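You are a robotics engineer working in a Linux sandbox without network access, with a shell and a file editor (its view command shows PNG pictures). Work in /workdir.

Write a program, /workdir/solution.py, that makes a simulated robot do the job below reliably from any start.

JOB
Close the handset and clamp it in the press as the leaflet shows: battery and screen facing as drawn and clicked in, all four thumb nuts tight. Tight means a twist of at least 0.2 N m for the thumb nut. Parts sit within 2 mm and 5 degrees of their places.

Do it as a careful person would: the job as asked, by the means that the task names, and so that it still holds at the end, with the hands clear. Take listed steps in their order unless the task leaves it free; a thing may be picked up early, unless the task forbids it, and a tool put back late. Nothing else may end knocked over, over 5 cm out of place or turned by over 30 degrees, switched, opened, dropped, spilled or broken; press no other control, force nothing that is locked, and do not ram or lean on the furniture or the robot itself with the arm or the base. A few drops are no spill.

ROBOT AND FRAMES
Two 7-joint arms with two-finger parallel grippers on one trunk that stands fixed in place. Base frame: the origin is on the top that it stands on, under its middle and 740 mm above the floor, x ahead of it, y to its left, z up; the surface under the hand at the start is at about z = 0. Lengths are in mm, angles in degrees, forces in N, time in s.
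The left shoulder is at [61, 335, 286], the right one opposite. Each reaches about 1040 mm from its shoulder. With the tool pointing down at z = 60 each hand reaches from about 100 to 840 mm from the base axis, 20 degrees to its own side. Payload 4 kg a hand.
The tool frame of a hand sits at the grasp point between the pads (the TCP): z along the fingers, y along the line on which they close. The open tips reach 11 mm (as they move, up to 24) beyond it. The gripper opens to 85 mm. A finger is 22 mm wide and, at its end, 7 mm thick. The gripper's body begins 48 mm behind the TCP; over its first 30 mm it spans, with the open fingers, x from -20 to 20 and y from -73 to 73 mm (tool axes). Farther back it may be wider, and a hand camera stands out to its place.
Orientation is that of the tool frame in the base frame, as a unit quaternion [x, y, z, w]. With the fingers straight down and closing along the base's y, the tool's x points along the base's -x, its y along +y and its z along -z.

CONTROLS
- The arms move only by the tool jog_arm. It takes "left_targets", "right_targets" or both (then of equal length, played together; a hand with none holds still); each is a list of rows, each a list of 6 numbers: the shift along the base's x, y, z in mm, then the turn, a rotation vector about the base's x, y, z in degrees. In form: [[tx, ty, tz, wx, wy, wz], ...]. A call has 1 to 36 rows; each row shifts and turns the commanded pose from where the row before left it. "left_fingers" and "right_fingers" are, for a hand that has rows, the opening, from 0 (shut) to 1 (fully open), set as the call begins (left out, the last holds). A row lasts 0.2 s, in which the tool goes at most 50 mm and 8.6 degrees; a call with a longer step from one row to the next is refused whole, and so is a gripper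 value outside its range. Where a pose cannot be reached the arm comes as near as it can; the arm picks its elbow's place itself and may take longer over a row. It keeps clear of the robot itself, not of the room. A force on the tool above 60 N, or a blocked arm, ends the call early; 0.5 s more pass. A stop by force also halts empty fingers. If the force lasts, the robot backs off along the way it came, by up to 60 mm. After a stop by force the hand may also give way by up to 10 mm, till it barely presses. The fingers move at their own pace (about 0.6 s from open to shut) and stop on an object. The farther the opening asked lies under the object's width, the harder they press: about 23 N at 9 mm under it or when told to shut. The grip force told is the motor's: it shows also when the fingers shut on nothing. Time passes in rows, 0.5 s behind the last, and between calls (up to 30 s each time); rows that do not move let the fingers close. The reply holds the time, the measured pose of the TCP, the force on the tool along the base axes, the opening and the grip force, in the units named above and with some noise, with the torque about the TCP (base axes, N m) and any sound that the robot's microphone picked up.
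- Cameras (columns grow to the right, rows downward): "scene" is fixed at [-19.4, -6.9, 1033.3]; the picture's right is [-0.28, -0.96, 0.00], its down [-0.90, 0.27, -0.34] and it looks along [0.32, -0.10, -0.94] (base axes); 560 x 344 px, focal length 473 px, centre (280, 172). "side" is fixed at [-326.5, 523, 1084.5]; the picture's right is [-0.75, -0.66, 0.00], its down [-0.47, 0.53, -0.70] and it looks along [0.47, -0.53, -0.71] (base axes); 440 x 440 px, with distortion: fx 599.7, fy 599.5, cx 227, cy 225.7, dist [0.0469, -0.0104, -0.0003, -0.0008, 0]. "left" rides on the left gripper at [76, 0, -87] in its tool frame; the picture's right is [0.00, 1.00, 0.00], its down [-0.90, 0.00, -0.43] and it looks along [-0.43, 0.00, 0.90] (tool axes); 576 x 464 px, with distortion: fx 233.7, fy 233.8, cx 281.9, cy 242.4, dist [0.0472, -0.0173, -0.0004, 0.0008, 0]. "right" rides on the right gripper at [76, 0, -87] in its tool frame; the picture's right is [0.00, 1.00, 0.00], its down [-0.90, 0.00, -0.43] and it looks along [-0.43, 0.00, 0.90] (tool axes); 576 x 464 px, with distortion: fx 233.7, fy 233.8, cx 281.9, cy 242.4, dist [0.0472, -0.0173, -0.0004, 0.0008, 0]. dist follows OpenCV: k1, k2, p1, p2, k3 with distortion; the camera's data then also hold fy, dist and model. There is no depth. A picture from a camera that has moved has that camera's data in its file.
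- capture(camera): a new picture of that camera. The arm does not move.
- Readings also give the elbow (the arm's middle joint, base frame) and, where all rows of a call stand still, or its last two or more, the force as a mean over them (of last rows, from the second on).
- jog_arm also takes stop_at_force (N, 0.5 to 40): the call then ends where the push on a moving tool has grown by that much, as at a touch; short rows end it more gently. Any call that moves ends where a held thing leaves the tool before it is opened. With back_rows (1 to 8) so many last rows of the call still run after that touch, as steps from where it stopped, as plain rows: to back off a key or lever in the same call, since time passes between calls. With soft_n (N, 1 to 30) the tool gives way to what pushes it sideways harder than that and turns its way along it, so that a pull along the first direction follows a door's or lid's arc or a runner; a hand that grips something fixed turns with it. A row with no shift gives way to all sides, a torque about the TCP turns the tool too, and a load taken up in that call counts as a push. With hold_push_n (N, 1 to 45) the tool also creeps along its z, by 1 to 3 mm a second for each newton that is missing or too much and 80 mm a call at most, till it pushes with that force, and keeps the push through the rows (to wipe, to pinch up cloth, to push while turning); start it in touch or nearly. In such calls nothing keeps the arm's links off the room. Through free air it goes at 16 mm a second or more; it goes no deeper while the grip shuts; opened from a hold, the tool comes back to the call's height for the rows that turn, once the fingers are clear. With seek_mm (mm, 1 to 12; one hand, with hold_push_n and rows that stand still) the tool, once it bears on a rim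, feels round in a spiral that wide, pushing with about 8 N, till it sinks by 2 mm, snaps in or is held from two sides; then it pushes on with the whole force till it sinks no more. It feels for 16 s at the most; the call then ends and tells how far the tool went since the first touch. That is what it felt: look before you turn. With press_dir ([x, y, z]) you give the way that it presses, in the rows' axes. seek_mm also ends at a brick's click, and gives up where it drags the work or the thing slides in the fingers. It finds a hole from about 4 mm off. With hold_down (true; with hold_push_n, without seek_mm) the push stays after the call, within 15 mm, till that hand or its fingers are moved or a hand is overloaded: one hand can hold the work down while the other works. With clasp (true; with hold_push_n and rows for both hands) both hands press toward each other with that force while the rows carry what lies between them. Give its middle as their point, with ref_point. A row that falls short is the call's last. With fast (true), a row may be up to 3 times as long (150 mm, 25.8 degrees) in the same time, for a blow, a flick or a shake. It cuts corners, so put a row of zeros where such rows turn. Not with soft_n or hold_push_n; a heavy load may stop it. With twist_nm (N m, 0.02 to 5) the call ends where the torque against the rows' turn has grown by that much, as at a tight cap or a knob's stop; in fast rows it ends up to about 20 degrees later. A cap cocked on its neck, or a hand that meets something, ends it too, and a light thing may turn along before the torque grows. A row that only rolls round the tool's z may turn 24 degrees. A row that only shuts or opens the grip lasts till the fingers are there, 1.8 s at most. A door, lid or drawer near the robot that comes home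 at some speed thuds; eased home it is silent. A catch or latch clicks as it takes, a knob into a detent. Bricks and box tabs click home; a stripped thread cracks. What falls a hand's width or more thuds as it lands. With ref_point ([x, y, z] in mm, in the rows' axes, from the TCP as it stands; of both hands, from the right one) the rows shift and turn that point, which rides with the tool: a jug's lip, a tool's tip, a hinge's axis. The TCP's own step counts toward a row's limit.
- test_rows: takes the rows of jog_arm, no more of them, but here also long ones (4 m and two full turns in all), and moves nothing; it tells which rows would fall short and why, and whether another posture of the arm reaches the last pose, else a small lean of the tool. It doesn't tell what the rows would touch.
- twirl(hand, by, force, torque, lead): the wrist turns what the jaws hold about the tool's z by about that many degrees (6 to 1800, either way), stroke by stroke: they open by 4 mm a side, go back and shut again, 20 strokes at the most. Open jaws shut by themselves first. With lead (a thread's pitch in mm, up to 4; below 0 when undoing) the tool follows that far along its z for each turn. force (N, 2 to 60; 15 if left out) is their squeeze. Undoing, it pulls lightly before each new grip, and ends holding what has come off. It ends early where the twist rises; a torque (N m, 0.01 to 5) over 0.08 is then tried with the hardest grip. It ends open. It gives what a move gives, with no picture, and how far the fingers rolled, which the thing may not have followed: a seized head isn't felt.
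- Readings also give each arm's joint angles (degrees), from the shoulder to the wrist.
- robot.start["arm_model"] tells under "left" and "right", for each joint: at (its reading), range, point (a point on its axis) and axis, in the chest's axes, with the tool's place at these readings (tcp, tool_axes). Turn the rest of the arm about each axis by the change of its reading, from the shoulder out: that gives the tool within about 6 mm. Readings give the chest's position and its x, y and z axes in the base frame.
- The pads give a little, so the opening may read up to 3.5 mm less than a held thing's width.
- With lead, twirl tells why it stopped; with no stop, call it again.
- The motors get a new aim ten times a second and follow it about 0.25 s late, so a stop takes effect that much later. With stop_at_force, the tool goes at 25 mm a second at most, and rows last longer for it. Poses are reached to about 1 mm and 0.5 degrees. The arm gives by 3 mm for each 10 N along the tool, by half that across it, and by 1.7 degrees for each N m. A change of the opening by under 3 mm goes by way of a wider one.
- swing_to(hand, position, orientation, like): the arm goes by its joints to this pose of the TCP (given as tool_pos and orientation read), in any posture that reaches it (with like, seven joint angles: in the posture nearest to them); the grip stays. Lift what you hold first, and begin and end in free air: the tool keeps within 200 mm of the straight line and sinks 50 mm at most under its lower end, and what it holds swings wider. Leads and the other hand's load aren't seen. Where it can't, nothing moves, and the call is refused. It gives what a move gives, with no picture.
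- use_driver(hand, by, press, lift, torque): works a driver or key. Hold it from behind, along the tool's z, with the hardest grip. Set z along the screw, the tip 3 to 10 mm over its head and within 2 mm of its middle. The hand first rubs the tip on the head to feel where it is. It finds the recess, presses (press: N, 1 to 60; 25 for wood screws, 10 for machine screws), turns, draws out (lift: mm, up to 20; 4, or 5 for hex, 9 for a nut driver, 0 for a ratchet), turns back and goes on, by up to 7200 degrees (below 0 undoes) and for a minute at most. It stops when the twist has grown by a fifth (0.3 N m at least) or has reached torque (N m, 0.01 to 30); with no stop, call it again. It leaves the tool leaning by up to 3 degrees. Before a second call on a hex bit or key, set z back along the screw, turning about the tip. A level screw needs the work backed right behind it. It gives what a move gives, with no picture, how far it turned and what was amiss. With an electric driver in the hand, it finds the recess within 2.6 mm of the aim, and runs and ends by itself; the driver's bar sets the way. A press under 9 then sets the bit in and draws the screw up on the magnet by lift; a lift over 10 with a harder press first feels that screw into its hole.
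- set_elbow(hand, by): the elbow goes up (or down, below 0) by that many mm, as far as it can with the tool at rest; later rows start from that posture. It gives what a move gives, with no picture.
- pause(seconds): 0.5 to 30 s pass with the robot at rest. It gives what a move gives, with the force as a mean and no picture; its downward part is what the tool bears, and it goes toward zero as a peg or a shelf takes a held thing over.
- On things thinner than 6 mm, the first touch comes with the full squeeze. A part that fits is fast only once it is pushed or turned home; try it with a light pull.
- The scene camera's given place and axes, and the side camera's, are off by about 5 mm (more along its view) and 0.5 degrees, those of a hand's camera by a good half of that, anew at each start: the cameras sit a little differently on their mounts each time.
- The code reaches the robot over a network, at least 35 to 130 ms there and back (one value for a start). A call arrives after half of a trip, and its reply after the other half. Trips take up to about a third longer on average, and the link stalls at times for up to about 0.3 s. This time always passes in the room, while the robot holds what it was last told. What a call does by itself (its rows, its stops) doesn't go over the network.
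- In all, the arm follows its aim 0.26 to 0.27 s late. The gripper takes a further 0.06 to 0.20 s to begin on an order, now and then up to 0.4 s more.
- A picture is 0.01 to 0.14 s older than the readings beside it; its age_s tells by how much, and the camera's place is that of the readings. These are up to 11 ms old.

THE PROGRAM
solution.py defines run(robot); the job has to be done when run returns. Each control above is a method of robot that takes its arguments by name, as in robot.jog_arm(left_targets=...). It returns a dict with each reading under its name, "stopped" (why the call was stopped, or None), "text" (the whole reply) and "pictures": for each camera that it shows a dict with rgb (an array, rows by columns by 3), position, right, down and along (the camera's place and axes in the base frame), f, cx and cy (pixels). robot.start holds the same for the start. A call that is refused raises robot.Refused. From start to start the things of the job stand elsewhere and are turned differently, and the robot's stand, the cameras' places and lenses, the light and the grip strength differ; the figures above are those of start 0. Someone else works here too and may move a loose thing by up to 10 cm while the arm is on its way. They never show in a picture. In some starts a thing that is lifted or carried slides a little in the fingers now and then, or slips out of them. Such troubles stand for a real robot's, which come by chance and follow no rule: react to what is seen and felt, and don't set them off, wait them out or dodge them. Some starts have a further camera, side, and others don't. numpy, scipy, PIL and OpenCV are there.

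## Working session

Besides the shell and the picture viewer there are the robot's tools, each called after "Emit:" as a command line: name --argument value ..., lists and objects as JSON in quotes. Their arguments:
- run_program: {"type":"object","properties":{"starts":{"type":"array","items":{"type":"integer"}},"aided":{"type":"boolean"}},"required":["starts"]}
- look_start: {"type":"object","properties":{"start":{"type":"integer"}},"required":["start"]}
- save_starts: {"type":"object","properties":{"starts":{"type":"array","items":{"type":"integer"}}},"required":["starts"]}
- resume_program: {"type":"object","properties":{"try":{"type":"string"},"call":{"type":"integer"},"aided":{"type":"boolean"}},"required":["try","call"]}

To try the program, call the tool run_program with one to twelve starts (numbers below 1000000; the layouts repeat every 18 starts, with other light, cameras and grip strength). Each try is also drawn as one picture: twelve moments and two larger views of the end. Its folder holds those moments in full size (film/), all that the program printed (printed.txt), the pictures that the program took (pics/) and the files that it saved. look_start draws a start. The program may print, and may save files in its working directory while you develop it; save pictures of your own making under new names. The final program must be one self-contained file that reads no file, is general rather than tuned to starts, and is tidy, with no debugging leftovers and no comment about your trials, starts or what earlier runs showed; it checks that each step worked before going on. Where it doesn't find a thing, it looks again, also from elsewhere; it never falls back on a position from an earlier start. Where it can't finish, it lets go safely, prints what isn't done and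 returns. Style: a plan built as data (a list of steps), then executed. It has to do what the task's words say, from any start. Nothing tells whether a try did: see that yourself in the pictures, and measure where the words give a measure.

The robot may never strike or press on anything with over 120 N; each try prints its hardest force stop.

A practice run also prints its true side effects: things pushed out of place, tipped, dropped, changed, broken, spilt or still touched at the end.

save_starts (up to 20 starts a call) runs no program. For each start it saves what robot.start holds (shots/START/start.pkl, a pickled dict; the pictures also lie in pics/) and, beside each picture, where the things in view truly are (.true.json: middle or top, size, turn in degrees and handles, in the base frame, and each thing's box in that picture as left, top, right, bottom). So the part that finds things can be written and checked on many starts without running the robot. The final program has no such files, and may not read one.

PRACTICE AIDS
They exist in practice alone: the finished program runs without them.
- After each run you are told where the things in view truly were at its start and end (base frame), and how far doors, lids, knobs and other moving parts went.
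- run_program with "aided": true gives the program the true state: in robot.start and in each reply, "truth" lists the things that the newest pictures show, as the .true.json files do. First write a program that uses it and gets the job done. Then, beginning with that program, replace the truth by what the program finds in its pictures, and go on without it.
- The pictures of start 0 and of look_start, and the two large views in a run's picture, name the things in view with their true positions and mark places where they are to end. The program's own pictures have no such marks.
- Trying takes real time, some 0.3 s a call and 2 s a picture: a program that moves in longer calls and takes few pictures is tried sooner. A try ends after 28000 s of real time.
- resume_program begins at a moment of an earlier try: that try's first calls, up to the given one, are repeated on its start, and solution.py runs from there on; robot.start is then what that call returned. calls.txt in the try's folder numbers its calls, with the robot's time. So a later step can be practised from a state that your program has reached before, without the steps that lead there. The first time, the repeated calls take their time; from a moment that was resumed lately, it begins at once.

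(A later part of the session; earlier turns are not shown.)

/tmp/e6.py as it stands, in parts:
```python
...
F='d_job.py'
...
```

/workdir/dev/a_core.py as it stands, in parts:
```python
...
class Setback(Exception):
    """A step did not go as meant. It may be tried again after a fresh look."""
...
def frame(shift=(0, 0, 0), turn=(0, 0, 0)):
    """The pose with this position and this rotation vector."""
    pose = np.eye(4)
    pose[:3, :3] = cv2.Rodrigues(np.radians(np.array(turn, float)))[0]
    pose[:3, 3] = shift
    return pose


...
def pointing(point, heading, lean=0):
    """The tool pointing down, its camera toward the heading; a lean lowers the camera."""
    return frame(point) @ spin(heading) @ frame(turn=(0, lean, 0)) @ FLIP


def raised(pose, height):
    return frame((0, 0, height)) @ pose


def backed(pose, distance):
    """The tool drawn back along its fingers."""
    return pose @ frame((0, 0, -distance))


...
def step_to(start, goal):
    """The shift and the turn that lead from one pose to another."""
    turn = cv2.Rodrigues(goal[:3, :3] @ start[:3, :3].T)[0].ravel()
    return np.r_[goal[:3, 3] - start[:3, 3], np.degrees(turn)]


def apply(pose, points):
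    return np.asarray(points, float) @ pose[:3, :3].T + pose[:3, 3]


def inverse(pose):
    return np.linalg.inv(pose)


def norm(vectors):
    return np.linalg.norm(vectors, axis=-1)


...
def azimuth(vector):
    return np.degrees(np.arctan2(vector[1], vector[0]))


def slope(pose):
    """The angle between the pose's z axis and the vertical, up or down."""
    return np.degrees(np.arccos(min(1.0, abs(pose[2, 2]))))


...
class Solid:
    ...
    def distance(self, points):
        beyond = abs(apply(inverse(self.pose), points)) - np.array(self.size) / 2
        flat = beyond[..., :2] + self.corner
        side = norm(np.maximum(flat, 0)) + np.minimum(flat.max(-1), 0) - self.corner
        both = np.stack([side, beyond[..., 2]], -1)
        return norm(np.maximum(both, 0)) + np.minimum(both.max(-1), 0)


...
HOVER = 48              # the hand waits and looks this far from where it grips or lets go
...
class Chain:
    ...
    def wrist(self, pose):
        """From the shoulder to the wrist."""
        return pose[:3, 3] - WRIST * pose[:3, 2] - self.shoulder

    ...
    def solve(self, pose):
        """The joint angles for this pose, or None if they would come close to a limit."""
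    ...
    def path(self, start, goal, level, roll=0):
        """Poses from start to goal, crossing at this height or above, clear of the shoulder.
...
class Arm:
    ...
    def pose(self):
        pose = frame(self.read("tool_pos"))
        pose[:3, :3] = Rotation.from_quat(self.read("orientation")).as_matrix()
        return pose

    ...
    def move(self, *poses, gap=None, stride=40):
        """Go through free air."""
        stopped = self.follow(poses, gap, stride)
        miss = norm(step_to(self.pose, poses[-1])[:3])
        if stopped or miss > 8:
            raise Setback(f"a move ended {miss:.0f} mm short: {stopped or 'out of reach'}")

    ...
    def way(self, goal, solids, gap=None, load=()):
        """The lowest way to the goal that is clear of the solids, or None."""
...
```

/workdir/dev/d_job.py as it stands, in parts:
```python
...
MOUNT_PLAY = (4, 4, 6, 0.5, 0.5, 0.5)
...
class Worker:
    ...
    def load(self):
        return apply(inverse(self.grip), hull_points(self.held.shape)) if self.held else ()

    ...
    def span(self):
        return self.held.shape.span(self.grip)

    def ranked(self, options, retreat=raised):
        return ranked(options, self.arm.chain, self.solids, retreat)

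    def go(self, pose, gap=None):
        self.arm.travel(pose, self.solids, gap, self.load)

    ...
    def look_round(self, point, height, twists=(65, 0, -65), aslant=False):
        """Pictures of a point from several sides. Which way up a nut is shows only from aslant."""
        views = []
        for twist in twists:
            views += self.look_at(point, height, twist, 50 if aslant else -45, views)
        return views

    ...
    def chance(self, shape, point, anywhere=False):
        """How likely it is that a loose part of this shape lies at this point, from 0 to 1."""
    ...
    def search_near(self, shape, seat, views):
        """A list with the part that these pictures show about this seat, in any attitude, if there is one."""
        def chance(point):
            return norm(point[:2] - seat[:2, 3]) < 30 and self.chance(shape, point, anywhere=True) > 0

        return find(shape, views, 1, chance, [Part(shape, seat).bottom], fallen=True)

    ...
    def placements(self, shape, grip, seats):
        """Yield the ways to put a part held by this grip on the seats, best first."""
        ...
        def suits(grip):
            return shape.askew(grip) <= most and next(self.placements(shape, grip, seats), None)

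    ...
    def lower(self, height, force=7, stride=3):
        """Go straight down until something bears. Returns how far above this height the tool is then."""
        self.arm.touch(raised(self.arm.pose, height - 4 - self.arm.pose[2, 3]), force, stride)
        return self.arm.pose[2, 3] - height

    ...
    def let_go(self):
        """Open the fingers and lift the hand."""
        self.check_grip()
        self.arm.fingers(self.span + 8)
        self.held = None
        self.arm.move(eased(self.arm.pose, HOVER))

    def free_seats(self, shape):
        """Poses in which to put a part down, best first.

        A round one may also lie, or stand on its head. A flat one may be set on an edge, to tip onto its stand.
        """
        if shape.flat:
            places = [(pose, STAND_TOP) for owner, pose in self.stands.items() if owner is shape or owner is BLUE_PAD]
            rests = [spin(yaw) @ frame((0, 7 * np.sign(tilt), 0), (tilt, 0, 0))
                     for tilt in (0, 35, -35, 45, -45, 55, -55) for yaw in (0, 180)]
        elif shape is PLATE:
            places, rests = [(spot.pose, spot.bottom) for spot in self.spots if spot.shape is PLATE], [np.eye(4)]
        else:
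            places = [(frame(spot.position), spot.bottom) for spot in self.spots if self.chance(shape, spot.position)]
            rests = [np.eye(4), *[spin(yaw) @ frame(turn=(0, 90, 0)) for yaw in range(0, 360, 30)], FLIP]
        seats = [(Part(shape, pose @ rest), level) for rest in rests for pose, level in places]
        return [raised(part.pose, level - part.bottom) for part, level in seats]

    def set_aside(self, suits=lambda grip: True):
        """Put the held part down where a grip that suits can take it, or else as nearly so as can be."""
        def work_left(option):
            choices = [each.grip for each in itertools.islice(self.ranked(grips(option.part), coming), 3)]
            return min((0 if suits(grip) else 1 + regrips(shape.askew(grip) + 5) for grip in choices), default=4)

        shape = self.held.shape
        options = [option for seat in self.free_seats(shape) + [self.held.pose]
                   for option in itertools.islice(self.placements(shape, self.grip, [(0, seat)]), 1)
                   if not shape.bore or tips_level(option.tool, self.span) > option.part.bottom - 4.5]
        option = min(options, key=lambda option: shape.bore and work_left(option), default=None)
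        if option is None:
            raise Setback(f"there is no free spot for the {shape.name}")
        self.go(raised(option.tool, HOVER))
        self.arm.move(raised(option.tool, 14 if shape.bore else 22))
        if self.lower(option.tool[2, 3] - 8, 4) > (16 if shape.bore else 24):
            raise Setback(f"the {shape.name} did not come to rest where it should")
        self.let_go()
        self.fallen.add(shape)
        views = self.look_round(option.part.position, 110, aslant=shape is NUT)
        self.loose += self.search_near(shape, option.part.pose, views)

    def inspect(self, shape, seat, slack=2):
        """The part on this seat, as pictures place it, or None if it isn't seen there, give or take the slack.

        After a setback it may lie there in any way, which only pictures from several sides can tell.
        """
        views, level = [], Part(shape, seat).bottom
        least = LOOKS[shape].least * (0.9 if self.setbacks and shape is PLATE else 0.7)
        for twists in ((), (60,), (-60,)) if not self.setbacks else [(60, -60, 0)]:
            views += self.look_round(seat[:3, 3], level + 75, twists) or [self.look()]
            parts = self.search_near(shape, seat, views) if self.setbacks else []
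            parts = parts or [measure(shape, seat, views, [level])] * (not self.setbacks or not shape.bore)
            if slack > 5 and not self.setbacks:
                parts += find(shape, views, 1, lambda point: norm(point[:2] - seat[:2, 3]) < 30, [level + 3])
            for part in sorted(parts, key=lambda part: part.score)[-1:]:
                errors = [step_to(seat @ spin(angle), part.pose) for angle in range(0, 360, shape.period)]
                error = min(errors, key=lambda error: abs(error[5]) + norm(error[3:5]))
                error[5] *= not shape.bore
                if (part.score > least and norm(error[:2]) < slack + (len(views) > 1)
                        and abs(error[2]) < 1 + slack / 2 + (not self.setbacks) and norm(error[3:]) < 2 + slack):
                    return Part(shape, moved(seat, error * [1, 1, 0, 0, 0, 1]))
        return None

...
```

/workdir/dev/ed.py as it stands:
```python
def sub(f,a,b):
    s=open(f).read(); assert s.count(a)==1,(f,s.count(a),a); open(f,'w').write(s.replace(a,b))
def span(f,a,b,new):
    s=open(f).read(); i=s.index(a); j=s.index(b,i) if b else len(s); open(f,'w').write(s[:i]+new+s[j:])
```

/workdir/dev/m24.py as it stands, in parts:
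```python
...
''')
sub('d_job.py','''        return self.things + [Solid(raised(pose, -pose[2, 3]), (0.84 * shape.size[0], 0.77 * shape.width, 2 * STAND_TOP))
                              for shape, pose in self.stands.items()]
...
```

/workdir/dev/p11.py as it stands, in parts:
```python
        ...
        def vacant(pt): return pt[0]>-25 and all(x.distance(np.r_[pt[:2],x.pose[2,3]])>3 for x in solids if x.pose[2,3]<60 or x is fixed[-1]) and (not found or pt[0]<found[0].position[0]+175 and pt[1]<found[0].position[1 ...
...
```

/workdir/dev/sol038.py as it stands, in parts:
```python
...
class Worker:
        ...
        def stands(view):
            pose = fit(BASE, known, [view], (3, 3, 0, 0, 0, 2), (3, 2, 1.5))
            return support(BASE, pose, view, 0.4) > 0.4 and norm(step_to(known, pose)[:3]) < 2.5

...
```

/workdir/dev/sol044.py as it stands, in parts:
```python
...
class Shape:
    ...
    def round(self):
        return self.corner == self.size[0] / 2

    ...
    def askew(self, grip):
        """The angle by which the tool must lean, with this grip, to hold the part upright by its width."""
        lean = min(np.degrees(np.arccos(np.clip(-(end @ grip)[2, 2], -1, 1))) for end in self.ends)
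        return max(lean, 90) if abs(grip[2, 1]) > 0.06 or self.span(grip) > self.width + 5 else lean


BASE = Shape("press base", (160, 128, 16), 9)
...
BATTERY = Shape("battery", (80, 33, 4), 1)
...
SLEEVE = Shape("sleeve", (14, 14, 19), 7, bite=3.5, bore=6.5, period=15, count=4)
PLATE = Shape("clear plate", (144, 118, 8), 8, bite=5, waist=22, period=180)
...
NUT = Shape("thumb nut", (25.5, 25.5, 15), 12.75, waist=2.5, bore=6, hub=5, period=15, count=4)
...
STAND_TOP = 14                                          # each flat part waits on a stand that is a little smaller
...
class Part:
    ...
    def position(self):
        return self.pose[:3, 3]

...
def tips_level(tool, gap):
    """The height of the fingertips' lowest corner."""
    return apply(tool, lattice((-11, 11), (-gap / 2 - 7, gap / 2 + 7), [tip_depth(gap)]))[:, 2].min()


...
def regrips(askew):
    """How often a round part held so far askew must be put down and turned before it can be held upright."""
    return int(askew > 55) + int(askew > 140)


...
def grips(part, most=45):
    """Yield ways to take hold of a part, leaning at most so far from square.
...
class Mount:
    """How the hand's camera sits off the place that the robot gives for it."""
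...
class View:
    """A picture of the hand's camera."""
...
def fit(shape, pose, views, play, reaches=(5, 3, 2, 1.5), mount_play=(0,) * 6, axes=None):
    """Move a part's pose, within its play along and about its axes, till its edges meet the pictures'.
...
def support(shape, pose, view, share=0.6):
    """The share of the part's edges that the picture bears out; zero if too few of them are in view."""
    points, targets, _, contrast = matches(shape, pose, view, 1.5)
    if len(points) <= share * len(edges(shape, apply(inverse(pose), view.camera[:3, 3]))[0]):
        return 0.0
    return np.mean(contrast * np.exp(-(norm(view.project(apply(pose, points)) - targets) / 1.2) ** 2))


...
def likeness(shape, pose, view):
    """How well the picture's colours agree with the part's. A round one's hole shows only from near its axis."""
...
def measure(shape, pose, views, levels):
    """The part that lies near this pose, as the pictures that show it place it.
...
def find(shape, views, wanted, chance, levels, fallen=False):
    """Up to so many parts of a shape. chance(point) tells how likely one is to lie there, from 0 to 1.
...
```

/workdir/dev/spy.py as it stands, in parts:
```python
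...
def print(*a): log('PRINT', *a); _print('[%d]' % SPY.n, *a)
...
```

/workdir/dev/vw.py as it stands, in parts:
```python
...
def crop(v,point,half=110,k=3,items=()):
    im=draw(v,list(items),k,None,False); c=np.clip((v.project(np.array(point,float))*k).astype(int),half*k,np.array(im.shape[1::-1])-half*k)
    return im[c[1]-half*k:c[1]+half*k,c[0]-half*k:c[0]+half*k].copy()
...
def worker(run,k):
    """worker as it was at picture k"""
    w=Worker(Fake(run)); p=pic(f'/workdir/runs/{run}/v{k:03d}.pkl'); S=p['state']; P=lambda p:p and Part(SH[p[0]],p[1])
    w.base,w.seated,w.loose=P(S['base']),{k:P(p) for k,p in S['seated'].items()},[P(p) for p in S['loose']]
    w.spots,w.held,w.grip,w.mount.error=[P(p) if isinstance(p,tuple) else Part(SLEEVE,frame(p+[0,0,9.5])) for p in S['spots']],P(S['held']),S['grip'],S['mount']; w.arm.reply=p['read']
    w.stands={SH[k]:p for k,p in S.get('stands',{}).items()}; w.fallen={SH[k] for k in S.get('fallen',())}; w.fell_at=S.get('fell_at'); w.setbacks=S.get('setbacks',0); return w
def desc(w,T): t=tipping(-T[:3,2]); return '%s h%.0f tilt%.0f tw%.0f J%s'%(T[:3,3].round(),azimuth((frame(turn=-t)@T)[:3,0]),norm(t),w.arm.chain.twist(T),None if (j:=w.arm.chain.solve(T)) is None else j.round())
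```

```bash
cd /workdir/dev; cat > cv.py <<'E'
"""views of a clean run"""
from vw import *
import json
def cviews(run):
    out={}; m=Mount()
    cam=frame((76,0,-87)); cam[:3,:3]=np.transpose([[0,1,0],[-0.90,0,-0.43],[-0.43,0,0.90]]); u,_,vt=np.linalg.svd(cam[:3,:3]); cam[:3,:3]=u@vt
    for f in sorted(glob.glob(f'/workdir/runs/{run}/pics/*_right.json'),key=lambda f:int(os.path.basename(f).split('_')[0])):
        p=json.load(open(f)); p['rgb']=cv2.imread(f[:-4]+'png')[:,:,::-1]
        g=frame(p['position']); g[:3,:3]=np.transpose([p['right'],p['down'],p['along']])
        out[int(os.path.basename(f).split('_')[0])]=View(p,g@inverse(cam),85,m)
    return out
def listing(V,a=0,b=9999):
    for k,v in V.items():
        if a<=k<=b: print(k,v.tool[:3,3].round(),'h%.0f t%.0f'%(azimuth(v.tool[:3,0]),slope(v.tool)),end=' | ')
E
python - <<'E'
from cv import *
V=cviews('044_start109'); c=np.array([295,-155,30.])
ks=[k for k,v in V.items() if norm(v.tool[:2,3]-c[:2])<70]; print([(k,V[k].tool[:3,3].round().tolist()) for k in ks][-22:])
V=cviews('044_start103'); listing({k:v for k,v in V.items() if v.tool[2,3]<125},50)
E
sed -n 1,3p ../runs/044_start103/printed.txt; awk '{print $4}' ../runs/044_start103/calls.txt | sort | uniq -c
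```

```text
[(110, [295.0, -155.0, 91.0]), (119, [292.0, -156.0, 87.0]), (121, [293.0, -156.0, 87.0]), (139, [290.0, -162.0, 93.0]), (146, [291.0, -162.0, 96.0]), (160, [265.0, -161.0, 96.0]), (173, [293.0, -155.0, 94.0]), (182, [294.0, -153.0, 95.0]), (196, [260.0, -154.0, 102.0]), (213, [296.0, -154.0, 100.0]), (226, [295.0, -154.0, 95.0]), (228, [295.0, -154.0, 95.0]), (265, [248.0, -206.0, 104.0]), (277, [246.0, -205.0, 102.0]), (337, [293.0, -153.0, 135.0]), (350, [294.0, -154.0, 126.0]), (352, [294.0, -154.0, 126.0]), (398, [243.0, -200.0, 118.0]), (430, [245.0, -202.0, 123.0]), (533, [346.0, -202.0, 120.0]), (564, [346.0, -202.0, 119.0]), (583, [247.0, -200.0, 119.0])]
83 [231.  65.  76.] h0 t0 | 92 [296. -54.  85.] h0 t0 | 107 [296. -55.  83.] h-0 t0 | 109 [296. -55.  83.] h-0 t1 | 113 [378.  67.  78.] h0 t0 | 120 [296. -54.  91.] h-0 t0 | 131 [298. -54.  85.] h2 t1 | 133 [298. -54.  85.] h2 t1 | 137 [324. 190. 109.] h120 t1 | 140 [259. 218. 110.] h15 t0 | 143 [302. 229.  82.] h0 t3 | 153 [292. -63.  95.] h0 t0 | 162 [292. -62.  96.] h1 t0 | 175 [267. -62.  98.] h1 t1 | 179 [231. 156.  77.] h0 t0 | 186 [296. -54.  94.] h0 t0 | 196 [295. -54.  92.] h0 t0 | 209 [260. -54. 101.] h0 t0 | 212 [377. 157.  79.] h0 t0 | 222 [296. -54. 101.] h-0 t1 | 234 [297. -54.  95.] h0 t1 | 236 [297. -54.  95.] h0 t0 | 239 [ 297. -156.   83.] h30 t0 | 249 [348.  -5. 104.] h90 t0 | 257 [348.  -7.  94.] h90 t0 | 260 [ 217. -174.   82.] h45 t9 | 268 [ 245. -105.  105.] h-75 t9 | 276 [ 245. -107.   92.] h-75 t9 | 280 [ 121. -119.   76.] h45 t9 | 288 [246.  -3. 105.] h75 t9 | 302 [245.  -2.  93.] h75 t9 | 305 [ 115. -149.   77.] h60 t14 | 317 [ 351. -106.  105.] h-60 t14 | 325 [ 348. -108.  102.] h-59 t14 | 338 [ 362. -313.   97.] h7 t0 | 366 [160. -84.  75.] h75 t1 | 376 [161. -85. 123.]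 h75 t0 | 379 [360. -51. 124.] h105 t1 | 382 [302.  -5. 122.] h0 t0 | 385 [315. -37. 123.] h45 t0 | 485 [ 244. -145.  110.] h105 t0 | 488 [ 301. -219.  110.] h-30 t0 | 491 [ 260. -193.   80.] h38 t2 | 500 [349.  -5. 119.] h42 t5 | 522 [347.  -6. 119.] h-2 t1 | 527 [120. -77. 109.] h135 t0 | 530 [137. -34. 110.] h15 t1 | 533 [ 87. -58.  77.] h87 t5 | 541 [ 240. -109.  119.] h58 t5 | 565 [ 244. -104.  119.] h-8 t1 | 569 [ 259. -238.  111.] h60 t0 | 572 [ 277. -309.  109.] h-30 t0 | 575 [ 252. -271.   77.] h30 t17 | 587 [ 283. -107.  109.] h105 t0 | 590 [ 340. -130.  111.] h30 t0 | 593 [ 340. -180.  109.] h-30 t0 | 596 [ 297. -156.   81.] h56 t0 | 607 [244.  -5. 120.] h60 t0 | 629 [242.  -8. 120.] h17 t2 | 632 [ 99. -60. 110.] h90 t0 | 635 [148. -96. 109.] h15 t0 | 638 [ 148. -130.   58.] h-23 t45 | 651 [ 183. -140.  109.] h120 t0 | 654 [ 245. -148.  110.] h45 t0 | 657 [ 252. -208.  109.] h-30 t0 | 660 [ 186. -138.  109.] h120 t0 | 663 [ 254. -208.  110.] h-30 t0 | 666 [ 263. -179.   64.] h3 t45 | 681 [ 184. -139.  109.] h120 t0 | 684 [ 246. -147.  110.] h45 t0 | 688 [ 252. -208.  110.] h-30 t0 | 691 [ 182. -138.  111.] h120 t0 | 695 [ 253. -207.  110.] h-30 t1 | 698 [ 261. -181.   63.] h0 t45 | 715 [ 182. -138.  111.] h120 t0 | 718 [ 245. -148.  109.] h45 t0 | 721 [ 253. -206.  110.] h-30 t0 | 724 [ 183. -138.  110.] h120 t0 | 727 [ 252. -205.  111.] h-30 t0 | 730 [ 254. -197.   66.] h11 t47 | 743 [ 184. -138.  108.] h120 t0 | 747 [ 244. -148.  110.] h45 t0 | 750 [ 253. -208.  110.] h-30 t1 | 753 [ 183. -142.  110.] h120 t0 | 756 [ 254. -212.  109.] h-30 t1 | 759 [ 264. -182.   64.] h2 t45 | 780 [ 349. -147.  124.] h90 t0 | 783 [305. -90. 124.] h-15 t0 | 786 [ 318. -133.  124.] h45 t0 | 823 [ 206. -170.   61.] h15 t45 | 828 [ 206. -170.  110.] h15 t45 | 841 [ 348. -147.  123.]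 h90 t1 | 844 [305. -90. 124.] h-15 t0 | 847 [ 317. -132.  123.] h45 t1 | 884 [ 205. -193.   63.] h-15 t45 | 896 [ 283. -108.  110.] h105 t0 | 899 [ 339. -130.  110.] h30 t1 | 902 [ 340. -180.  110.] h-30 t1 | 905 [ 338. -180.   64.] h-29 t45 | 918 [137. -32. 110.] h15 t0 | 954 [129. -72.  58.] h-39 t45 | 959 [128. -71. 106.] h-39 t45 | 974 [306. -90. 123.] h-15 t1 | 978 [ 317. -134.  124.] h45 t0 | 1014 [132. -22.  57.] h30 t45 | 1027 [ 283. -107.  109.] h105 t0 | 1030 [ 340. -131.  110.] h30 t0 | 1033 [ 340. -180.  109.] h-30 t0 | 1036 [ 337. -179.   63.] h-29 t45 | 1042 [ 337. -179.  111.] h-29 t45 | 1054 [ 348. -147.  124.] h90 t0 | 1057 [306. -89. 123.] h-15 t0 | 1060 [ 317. -133.  123.] h45 t0 | 1096 [ 317. -197.   64.] h-65 t45 | 1110 [ 283. -107.  110.] h105 t1 | 1113 [ 340. -131.  110.] h30 t0 | 1117 [ 339. -181.  109.] h-30 t1 | 1120 [ 322. -196.   64.] h-60 t45 | 1132 [ 283. -107.  108.] h105 t1 | 1135 [ 340. -130.  109.] h30 t0 | 1138 [ 340. -181.  109.] h-30 t0 | 1141 [ 323. -194.   63.] h-56 t45 | 1153 [ 284. -107.  109.] h105 t0 | 1156 [ 339. -130.  110.] h30 t0 | 1159 [ 340. -181.  110.] h-30 t0 | 1162 [ 319. -196.   63.] h-61 t45 | 1175 [ 284. -107.  110.] h105 t0 | 1178 [ 339. -130.  110.] h30 t0 | 1181 [ 341. -181.  110.] h-30 t0 | 1184 [ 321. -196.   64.] h-59 t45 | 1196 [ 284. -106.  110.] h105 t0 | 1199 [ 339. -130.  110.] h30 t0 | 1202 [ 340. -181.  110.] h-30 t0 | 1210 [ 349. -146.  124.] h90 t0 | 1213 [305. -90. 125.] h-15 t0 | 1216 [ 317. -133.  123.] h45 t0 | 1253 [ 327. -192.   63.] h-52 t45 | 1267 [ 284. -107.  110.] h105 t0 | 1270 [ 340. -131.  110.] h30 t0 | 1274 [ 340. -181.  109.] h-30 t0 | 1277 [ 321. -194.   64.] h-57 t45 | 1289 [ 284. -108.  110.] h105 t0 | 1292 [ 340. -131.  110.] h30 t0 | 1295 [ 340. -180.  110.] h-30 t0 | 1298 [ 324.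 -194.   64.] h-56 t45 | 1314 [ 284. -107.  109.] h105 t0 | 1317 [ 340. -131.  111.] h30 t0 | 1320 [ 340. -180.  110.] h-30 t0 | 1323 [ 324. -194.   63.] h-57 t45 | 1336 [ 283. -107.  110.] h105 t0 | 1339 [ 340. -131.  110.] h30 t0 | 1342 [ 340. -181.  109.] h-30 t0 | 1345 [ 327. -193.   64.] h-52 t45 | 1358 [ 283. -108.  109.] h105 t0 | 1361 [ 341. -130.  111.] h30 t0 | 1364 [ 339. -180.  110.] h-30 t0 | 1372 [ 349. -146.  124.] h90 t0 | 1375 [304. -90. 124.] h-15 t1 | 1378 [ 317. -134.  124.] h45 t1 | 1417 [ 328. -191.   64.] h-52 t45 | 1429 [ 283. -106.  110.] h105 t0 | 1432 [ 339. -131.  109.] h30 t0 | 1435 [ 341. -181.  109.] h-30 t0 | 1438 [ 322. -194.   64.] h-56 t45 | 1452 [ 283. -107.  110.] h105 t1 | 1455 [ 340. -129.  110.] h30 t0 | 1458 [ 340. -181.  110.] h-30 t0 | 1461 [ 322. -193.   64.] h-55 t45 | 1474 [ 283. -107.  109.] h105 t0 | 1477 [ 339. -131.  110.] h30 t0 | 1480 [ 340. -180.  109.] h-30 t0 | 1483 [ 326. -191.   63.] h-52 t45 | 1488 [ 327. -192.  111.] h-52 t45 | 1501 [ 349. -146.  125.] h90 t0 | 1504 [306. -90. 123.] h-15 t0 | 1507 [ 316. -134.  123.] h45 t0 | 1544 [ 312. -199.   64.] h-75 t45 | 1561 [ 284. -107.  110.] h105 t0 | 1564 [ 340. -131.  110.] h30 t1 | 1567 [ 340. -180.  109.] h-30 t0 | 1570 [ 300. -203.   64.] h-87 t45 | 1583 [ 283. -106.  111.] h105 t0 | 1586 [ 340. -130.  110.] h30 t0 | 1589 [ 340. -181.  108.] h-30 t0 | 1592 [ 304. -200.   64.] h-84 t45 | 1609 [ 184. -140.  110.] h120 t0 | 1612 [ 245. -147.  110.] h45 t1 | 1615 [ 253. -207.  110.] h-30 t0 | 1618 [ 251. -207.   63.] h-33 t45 | screw on nut 1: the part slipped out of the fingers
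screw on nut 4: the part slipped out of the fingers
screw on nut 4: the thumb nut is not where it was seen
    352 capture
    812 jog_arm
    361 pause
     17 set_elbow
      1 swing_to
      9 twirl
```

```bash
cd /workdir/dev; python - <<'E'
from cv import *
V=cviews('044_start103'); ims=[]
def tile(k,pt,half=42):
    im=cv2.resize(crop(V[k],pt,half,3),(128,128),interpolation=cv2.INTER_AREA); im=np.uint8(255*(im/255.)**0.75); cv2.putText(im,str(k),(2,12),0,.45,(0,255,255),1); return im
ks=[k for k in V if k>=632 and V[k].tool[2,3]<115]
for k in ks:
    v=V[k]
    if slope(v.tool)>30: pt=apply(v.tool,[0,0,18 if k in (828,959,1042,1488) else 66])
    else: pt=apply(v.tool,[-50,0,0]); pt[2]=12
    ims.append(tile(k,pt))
ims=(ims+[ims[0]*0]*120)[:108]; cv2.imwrite('a.png',np.vstack([np.hstack(ims[i:i+12]) for i in range(0,108,12)]))
V=cviews('044_start109'); cv2.imwrite('b.png',np.hstack([V[k].image[:,:,::-1] for k in (337,352)]))
E
```

```text
[ WARN:0@5.886] global loadsave.cpp:1063 imwrite_ Unsupported depth image for selected encoder is fallbacked to CV_8U.
```

View /workdir/dev/a.png

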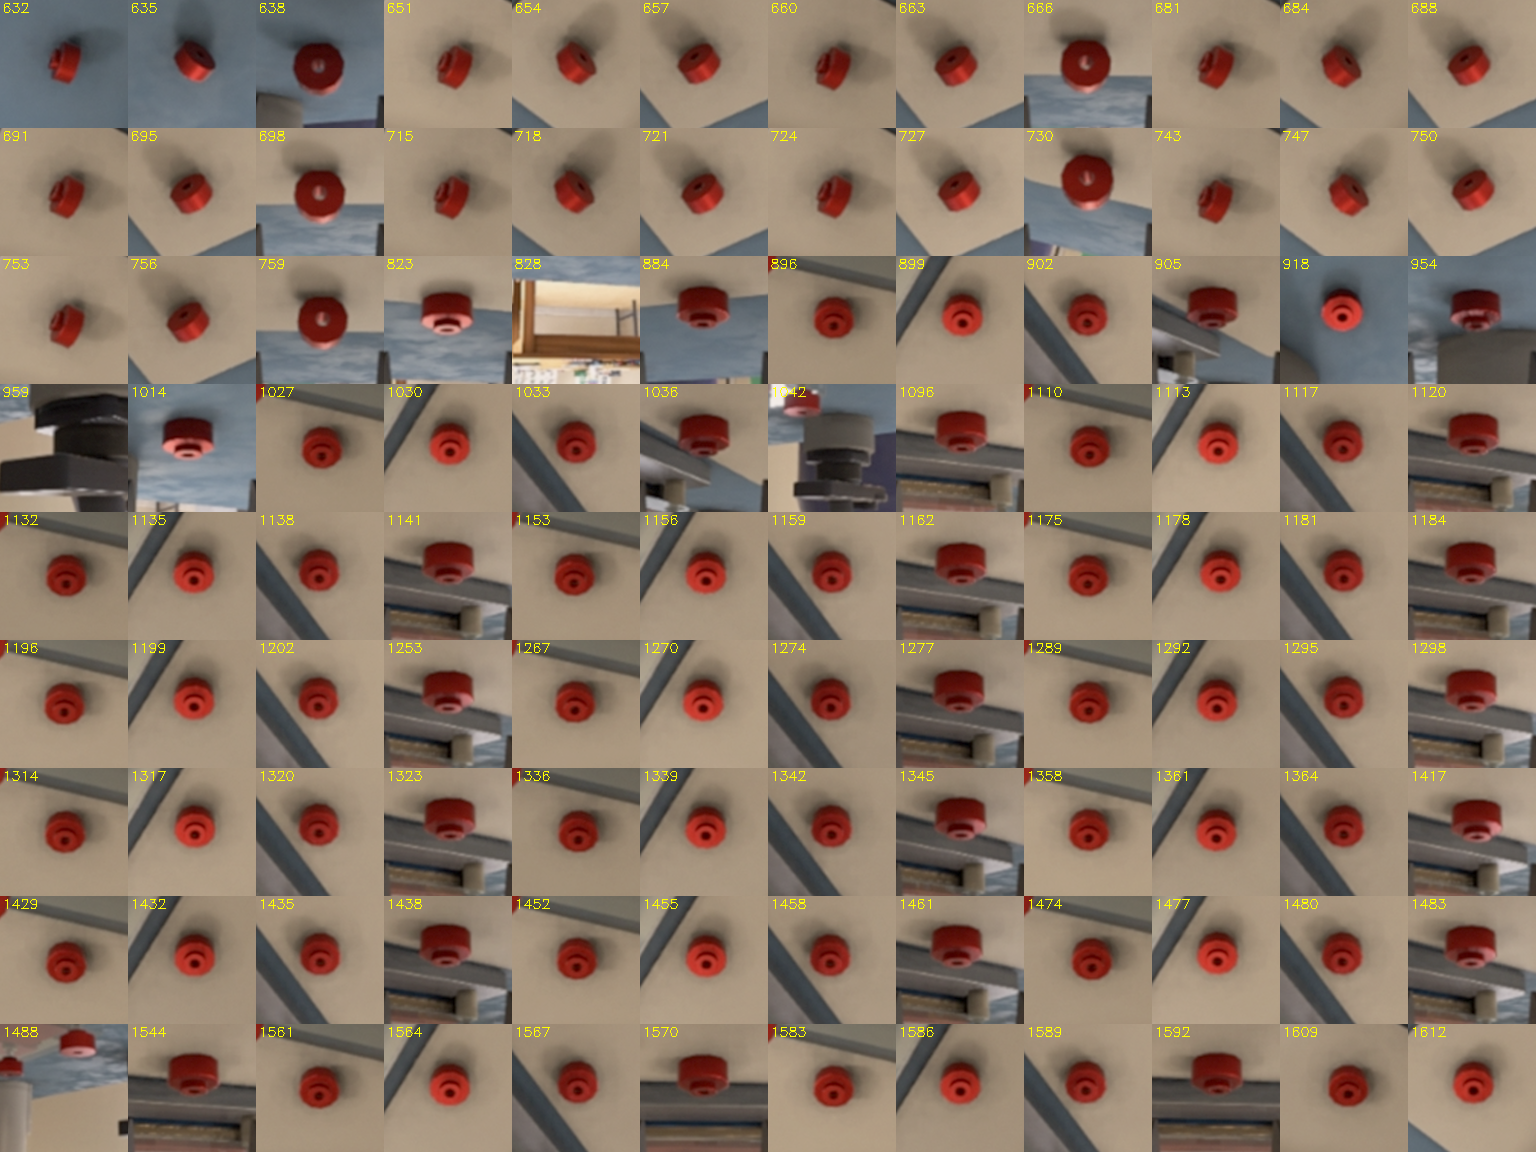

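View /workdir/dev/b.png

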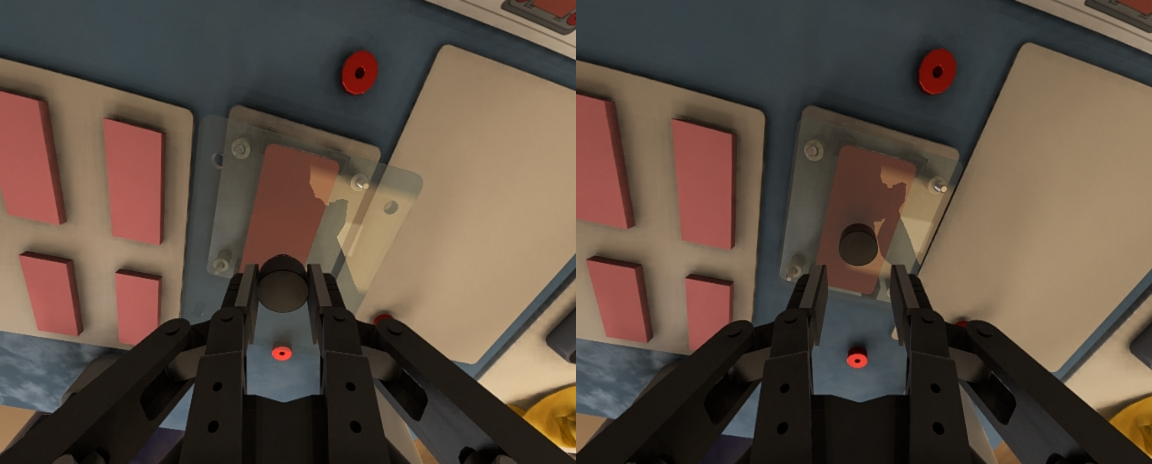

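```bash
cd /workdir/dev; cat > t13.py <<'E'
from cv import *
w=worker('043_start63',7); w.loose=[]; w.held=None
V=cviews('044_start103')
w.spots=[Part(SLEEVE,frame(p)) for p in ((105,-164,9.5),(209,-183,14.5),(114,-128,9.5),(296,-156,14.5))][::-1]+[Part(NUT,frame(p)) for p in ((159,-85,7.5),(88,-46,7.5))]+[Part(PLATE,frame((361,-313,9)))]
for ks,c in (((651,654,657,660,663,666),(213,-183,17.7)),((1110,1113,1117,1120),(297,-156,12.5))):
    U=[V[k] for k in ks]; w.held=None; w.loose=[]
    part=w.search_near(NUT,frame(np.array(c))@(frame(turn=(0,90,0)) if c[2]>15 else np.eye(4)),U)[0]; print('found',part.position,part.pose[:3,2],part.score)
    w.loose=[part]; G=list(itertools.islice(w.ranked(grips(part),coming),4))
    for g in G: print('  grip',round(g.cost),round(NUT.askew(g.grip)),round(g.bite,1),desc(w,backed(g.tool,HOVER)),'waist in tool',apply(inverse(g.grip),[0,0,2.5]).round(1))
    w.loose=[]; w.held,w.grip=part,G[0].grip
    for seat in w.free_seats(NUT):
        for o in itertools.islice(w.placements(NUT,w.grip,[(0,seat)]),1):
            print('   seat',o.part.position.round(),o.part.pose[:3,2].round(1),'tips %.1f'%(tips_level(o.tool,w.span)-o.part.bottom))
E
python t13.py 2>&1 | awk '/seat/{n++; if(n>14&&n%6)next} /found/{n=0} {print}' | cut -c1-170
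```

```text
found [ 209.72 -180.92   12.02] [1.   0.06 0.04] 0.32743983918281805
  grip 152 45 3.6 [ 261. -178.   60.] h4 tilt43 tw-18 J[ 22.  47.   0. 108. -13.  67.  -8.] waist in tool [-3.7 -0.  20.2]
  grip 162 45 3.6 [ 261. -178.   60.] h4 tilt43 tw-18 J[ 22.  47.   0. 108. -13.  67.  -8.] waist in tool [-3.7 -0.  20.2]
  grip 188 45 7.4 [ 256. -178.   60.] h4 tilt43 tw-19 J[ 22.  47.   0. 109. -14.  66.  -8.] waist in tool [ 0.4  0.  16.5]
  grip 218 45 9.4 [ 253. -178.   60.] h4 tilt43 tw-19 J[ 22.  47.   0. 109. -14.  66.  -8.] waist in tool [ 2.6  0.  14.4]
   seat [ 114. -128.   13.] [1. 0. 0.] tips -8.4
   seat [ 209. -183.   18.] [1. 0. 0.] tips -0.2
   seat [ 105. -164.   13.] [1. 0. 0.] tips -0.2
   seat [ 88. -46.  13.] [0.9 0.5 0. ] tips -0.2
   seat [ 114. -128.   13.] [0.5 0.9 0. ] tips -0.2
   seat [ 105. -164.   13.] [0.5 0.9 0. ] tips -0.2
   seat [159. -85.  13.] [0.5 0.9 0. ] tips -5.3
   seat [ 361. -313.   18.] [0.5 0.9 0. ] tips -0.2
   seat [ 114. -128.   13.] [0. 1. 0.] tips -0.2
   seat [ 209. -183.   18.] [0. 1. 0.] tips -8.3
   seat [ 105. -164.   13.] [0. 1. 0.] tips -5.3
   seat [ 361. -313.   18.] [0. 1. 0.] tips -0.2
   seat [159. -85.  13.] [-0.5  0.9  0. ] tips -5.3
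   seat [ 361. -313.   18.] [-0.5  0.9  0. ] tips -0.2
   seat [ 114. -128.   13.] [-1.  0.  0.] tips -0.2
   seat [ 361. -313.   18.] [-0.9 -0.5  0. ] tips -8.3
   seat [ 209. -183.   18.] [ 0.5 -0.9  0. ] tips -0.2
   seat [ 209. -183.   18.] [ 0.9 -0.5  0. ] tips -0.2
found [ 298.07 -155.99    9.15] [-0.    0.01 -1.  ] 0.3108098907588378
  grip 705 135 1.7 [ 330. -188.   60.] h-45 tilt45 tw-43 J[ -2.  47.   0. 111. -33.  62. -16.] waist in tool [ 6.1 -0.  22.1]
  grip 705 135 1.8 [ 321. -195.   60.] h-60 tilt45 tw-51 J[ -9.  45.   0. 121. -43.  55. -13.] waist in tool [ 6.1  0.  22.1]
  grip 704 135 1.8 [ 310. -200.   60.] h-75 tilt45 tw-60 J[-15.  44.   0. 131. -56.  48.  -6.] waist in tool [ 6.1 -0.  22. ]
  grip 705 135 1.7 [ 337. -179.   60.] h-30 tilt45 tw-35 J[  5.  50.   0. 102. -26.  69. -16.] waist in tool [ 6.1  0.  22.1]
   seat [ 114. -128.   13.] [1. 0. 0.] tips -5.2
   seat [ 209. -183.   18.] [1. 0. 0.] tips -9.1
   seat [ 105. -164.   13.] [1. 0. 0.] tips -5.2
   seat [ 114. -128.   13.] [0.9 0.5 0. ] tips -9.1
   seat [ 105. -164.   13.] [0.9 0.5 0. ] tips -9.1
   seat [ 361. -313.   18.] [0.9 0.5 0. ] tips -9.1
   seat [ 296. -156.   18.] [0.5 0.9 0. ] tips -10.6
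   seat [ 361. -313.   18.] [0.5 0.9 0. ] tips -5.2
   seat [ 296. -156.   18.] [0. 1. 0.] tips -5.2
   seat [ 209. -183.   18.] [0. 1. 0.] tips -9.1
   seat [ 361. -313.   18.] [0. 1. 0.] tips -5.2
   seat [ 296. -156.   18.] [-0.5  0.9  0. ] tips -5.2
   seat [ 114. -128.   13.] [-0.5  0.9  0. ] tips -9.1
   seat [ 209. -183.   18.] [-0.5  0.9  0. ] tips -5.2
   seat [ 296. -156.   18.] [-0.9  0.5  0. ] tips -5.2
   seat [ 114. -128.   13.] [-1.  0.  0.] tips -5.2
   seat [ 88. -46.  13.] [-0.9 -0.5  0. ] tips -5.2
   seat [ 361. -313.   18.] [-0.5 -0.9  0. ] tips -5.2
   seat [ 209. -183.   18.] [ 0.5 -0.9  0. ] tips -10.6
   seat [ 105. -164.   13.] [ 0.9 -0.5  0. ] tips -5.2
   seat [159. -85.   8.] [ 0. -0. -1.] tips 0.3
```

```bash
cd /workdir/dev; cat > t14.py <<'E'
from cv import *
w=worker('043_start63',7); ch=w.arm.chain; print(ch.limits.T)
for lean in (-45,-40,45):
  for p in ((209,-183),(296,-156),(361,-313),(420,-290),(433,-137),(230,65),(377,65),(377,155),(386,-174),(418,-648)):
    print(lean,p,int(norm(np.subtract(p,ch.shoulder[:2]))),''.join('#' if ch.solve(pointing((*p,26),h,lean)) is not None and ch.solve(backed(pointing((*p,26),h,lean),48)) is not None else '.' if 240<norm(ch.wrist(pointing((*p,26),h,lean)))<725 else ' ' for h in range(-180,180,15)))
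E
python t14.py
```

```text
[[-175. -126. -175.    2. -175. -117. -175.]
 [ 175.  126.  175.  145.  175.  117.  175.]]
-45 (209, -183) 209 ...........         ....
-45 (296, -156) 293 ...........       ......
-45 (361, -313) 301 .........       ........
-45 (420, -290) 362 ....###...      ..####..
-45 (433, -137) 419 ....######...   ...#####
-45 (230, 65) 429 ###....######...  ...###
-45 (377, 65) 506 #.. ...######..##..#####
-45 (377, 155) 579 .       .#####.##.######
-45 (386, -174) 361 .....####...     ...###.
-45 (418, -648) 478 ######.......#######....
-40 (209, -183) 209 ...........         ....
-40 (296, -156) 293 ...........        .....
-40 (361, -313) 301 .....#...       ........
-40 (420, -290) 362 ....####..     ...####..
-40 (433, -137) 419 ....######...   ..######
-40 (230, 65) 429 ###....######...  ...###
-40 (377, 65) 506 ##....########.##.######
-40 (377, 155) 579 .       #########.######
-40 (386, -174) 361 .....####...     ..#####
-40 (418, -648) 478 #######...#..#######...#
45 (209, -183) 209         ############### 
45 (296, -156) 293       .################ 
45 (361, -313) 301     #################   
45 (420, -290) 362     ##################  
45 (433, -137) 419 .   .###################
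45 (230, 65) 429 ###.  .#################
45 (377, 65) 506 ###..########.. ...#####
45 (377, 155) 579 ###..#######.       .###
45 (386, -174) 361      ##################.
45 (418, -648) 478 ########....#########..#
```

```bash
cd /workdir/dev; cat > m25.py <<'E'
from ed import *
sub('d_job.py','''        A round one may also lie, or stand on its head. A flat one may be set on an edge, to tip onto its stand.
''','''        A flat one may be set on an edge, to tip onto its stand. A round one may also lie, or stand on its head;
        the empty stands are far enough from the shoulder for the hand to lean either way.
''')
sub('d_job.py','''            places = [(frame(spot.position), spot.bottom) for spot in self.spots if self.chance(shape, spot.position)]
''','''            places = [(spot.pose, spot.bottom) for spot in self.spots]
            places += [(pose, STAND_TOP) for owner, pose in self.stands.items() if owner is not BATTERY]
            places = [(frame(pose[:3, 3]), level) for pose, level in places if self.vacant(pose[:3, 3])]
''')
sub('d_job.py','''    def free_seats(self, shape):''','''    def vacant(self, point):
        """Whether a nut has room at this point, beside the press and the loose parts."""
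        return all(solid.distance(point) > NUT.width / 2 for solid in self.things)

    def free_seats(self, shape):''')
span('d_job.py','    def set_aside(','    def inspect(','''    def set_aside(self, suits=lambda grip: True):
        """Put the held part down, if possible so that the next grip suits, or comes nearer to that than this one."""
        def work_left(grip):
            return 0 if suits(grip) else 1 + regrips(shape.askew(grip) + 5)

        def advances(option):
            choices = itertools.islice(self.ranked(grips(option.part), coming), 3)
            return any(work_left(choice.grip) < max(work_left(self.grip), 1) for choice in choices)

        shape = self.held.shape
        drop = 5 if shape.bore else 0       # the fingertips may touch down so much before a round part does
        options = [option for seat in self.free_seats(shape) + [self.held.pose]
                   for option in itertools.islice(self.placements(shape, self.grip, [(0, raised(seat, drop))]), 1)
                   if not drop or tips_level(option.tool, self.span) > option.part.bottom - drop]
        option = next(itertools.chain(filter(advances, options if drop else ()), options), None)
        if option is None:
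            raise Setback(f"there is no free spot for the {shape.name}")
        tool, seat = raised(option.tool, -drop), raised(option.part.pose, -drop)
        self.go(raised(option.tool, HOVER))
        self.arm.move(raised(tool, 14 if shape.bore else 22))
        if self.lower(tool[2, 3] - 8, 4) > (16 if shape.bore else 24):
            raise Setback(f"the {shape.name} did not come to rest where it should")
        self.let_go()
        self.fallen.add(shape)
        self.loose += self.search_near(shape, seat, self.look_round(seat[:3, 3], 110, aslant=shape is NUT))

''')
E
PYTHONPATH=. python m25.py; cat >> cv.py <<'E'
def calibrate(V,base):
    U=[v for k,v in V.items() if 0<k<32 and support(BASE,fit(BASE,base,[v],(5,5,0,0,0,2),(8,5,3)),v)>0.3]
    pose=fit(BASE,base,U,(5,5,0,0,0,2),(12,8,5,3),MOUNT_PLAY); pose=fit(BASE,pose,U,(5,5,0,0,0,2),(5,3,2,1.5,1.5),MOUNT_PLAY); return pose
E
cat > t15.py <<'E'
from cv import *
V=cviews('044_start103'); print(calibrate(V,frame((295,-55,8)))[:3,3],step_to(np.eye(4),V[0].mount.error))
ims=[]
for k,prev in ((823,None),(884,None),(905,(896,899,902)),(954,None),(1014,None),(1036,(1027,1030,1033)),(1096,None),(1120,(1110,1113,1117)),(1483,(1474,1477,1480)),(1618,(1609,1612,1615))):
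    v=V[k]; U=[V[j] for j in prev] if prev else [V[j] for j in V if k-36<j<k and V[j].tool[2,3]>125]
    pt=apply(v.tool,[0,0,69]); F=find(NUT,U,1,lambda p:norm(p[:2]-pt[:2])<25,(0,5),True)
    if not F: print(k,'none'); continue
    part=F[0]; levels=[l for l in (0,5) if abs(l-part.bottom)>1]+[part.bottom]
    p=measure(NUT,part.pose,part.views+[v],levels).pose; q=fit(NUT,p,[v],(3,3,0,0,0,0),(3,2,1.5),axes=frame(p[:3,3]))
    print(k,part.position.round(1),part.pose[2,2].round(2),'->',p[:3,3].round(1),p[2,2].round(2),q[:3,3].round(1),'sup %.2f like %.2f'%(support(NUT,q,v),likeness(NUT,q,v)))
    ims.append(cv2.resize(crop(v,q[:3,3],36,6,[(NUT,q)]),(260,260),interpolation=cv2.INTER_AREA))
ims=(ims+[ims[0]*0]*10)[:10]; cv2.imwrite('a.png',np.vstack([np.hstack(ims[:5]),np.hstack(ims[5:])]))
E
python t15.py
```

```text
[295.41 -54.55   8.  ] [-0.19  1.   -6.27 -0.07  0.43 -0.07]
823 [ 161.2 -182.    12.5] -1.0 -> [ 161.2 -182.    12.5] -1.0 [ 159.6 -182.4   12.5] sup 0.76 like 0.28
884 [ 161.4 -182.    12.5] -1.0 -> [ 161.3 -181.9   12.5] -1.0 [ 160.2 -181.5   12.5] sup 0.68 like 0.49
905 [ 298.  -156.4   13.2] -1.0 -> [ 297.9 -156.5   13.1] -1.0 [ 297.3 -155.8   13.1] sup 0.52 like 0.42
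954 [ 90.1 -44.1   7.5] -1.0 -> [ 90.1 -44.1   7.5] -1.0 [ 89.3 -42.8   7.5] sup 0.67 like 0.38
1014 [ 89.8 -44.    7.5] -1.0 -> [ 89.7 -43.9   7.5] -1.0 [ 89.  -44.2   7.5] sup 0.73 like 0.37
1036 [ 297.8 -157.1   12.5] -1.0 -> [ 297.8 -157.1   12.5] -1.0 [ 296.6 -155.9   12.5] sup 0.54 like 0.43
1096 [ 298.2 -156.6   12.5] -1.0 -> [ 298.2 -156.6   12.5] -1.0 [ 296.9 -154.8   12.5] sup 0.60 like 0.53
1120 [ 298.2 -157.    12.5] -1.0 -> [ 298.2 -157.    12.5] -1.0 [ 297.1 -155.3   12.5] sup 0.60 like 0.50
1483 [ 298.4 -156.4   12.5] -1.0 -> [ 298.4 -156.4   12.5] -1.0 [ 297.6 -154.9   12.5] sup 0.60 like 0.37
1618 [ 212.2 -182.4   12.5] -1.0 -> [ 212.2 -182.4   12.5] -1.0 [ 210.3 -180.6   12.5] sup 0.66 like 0.31
```

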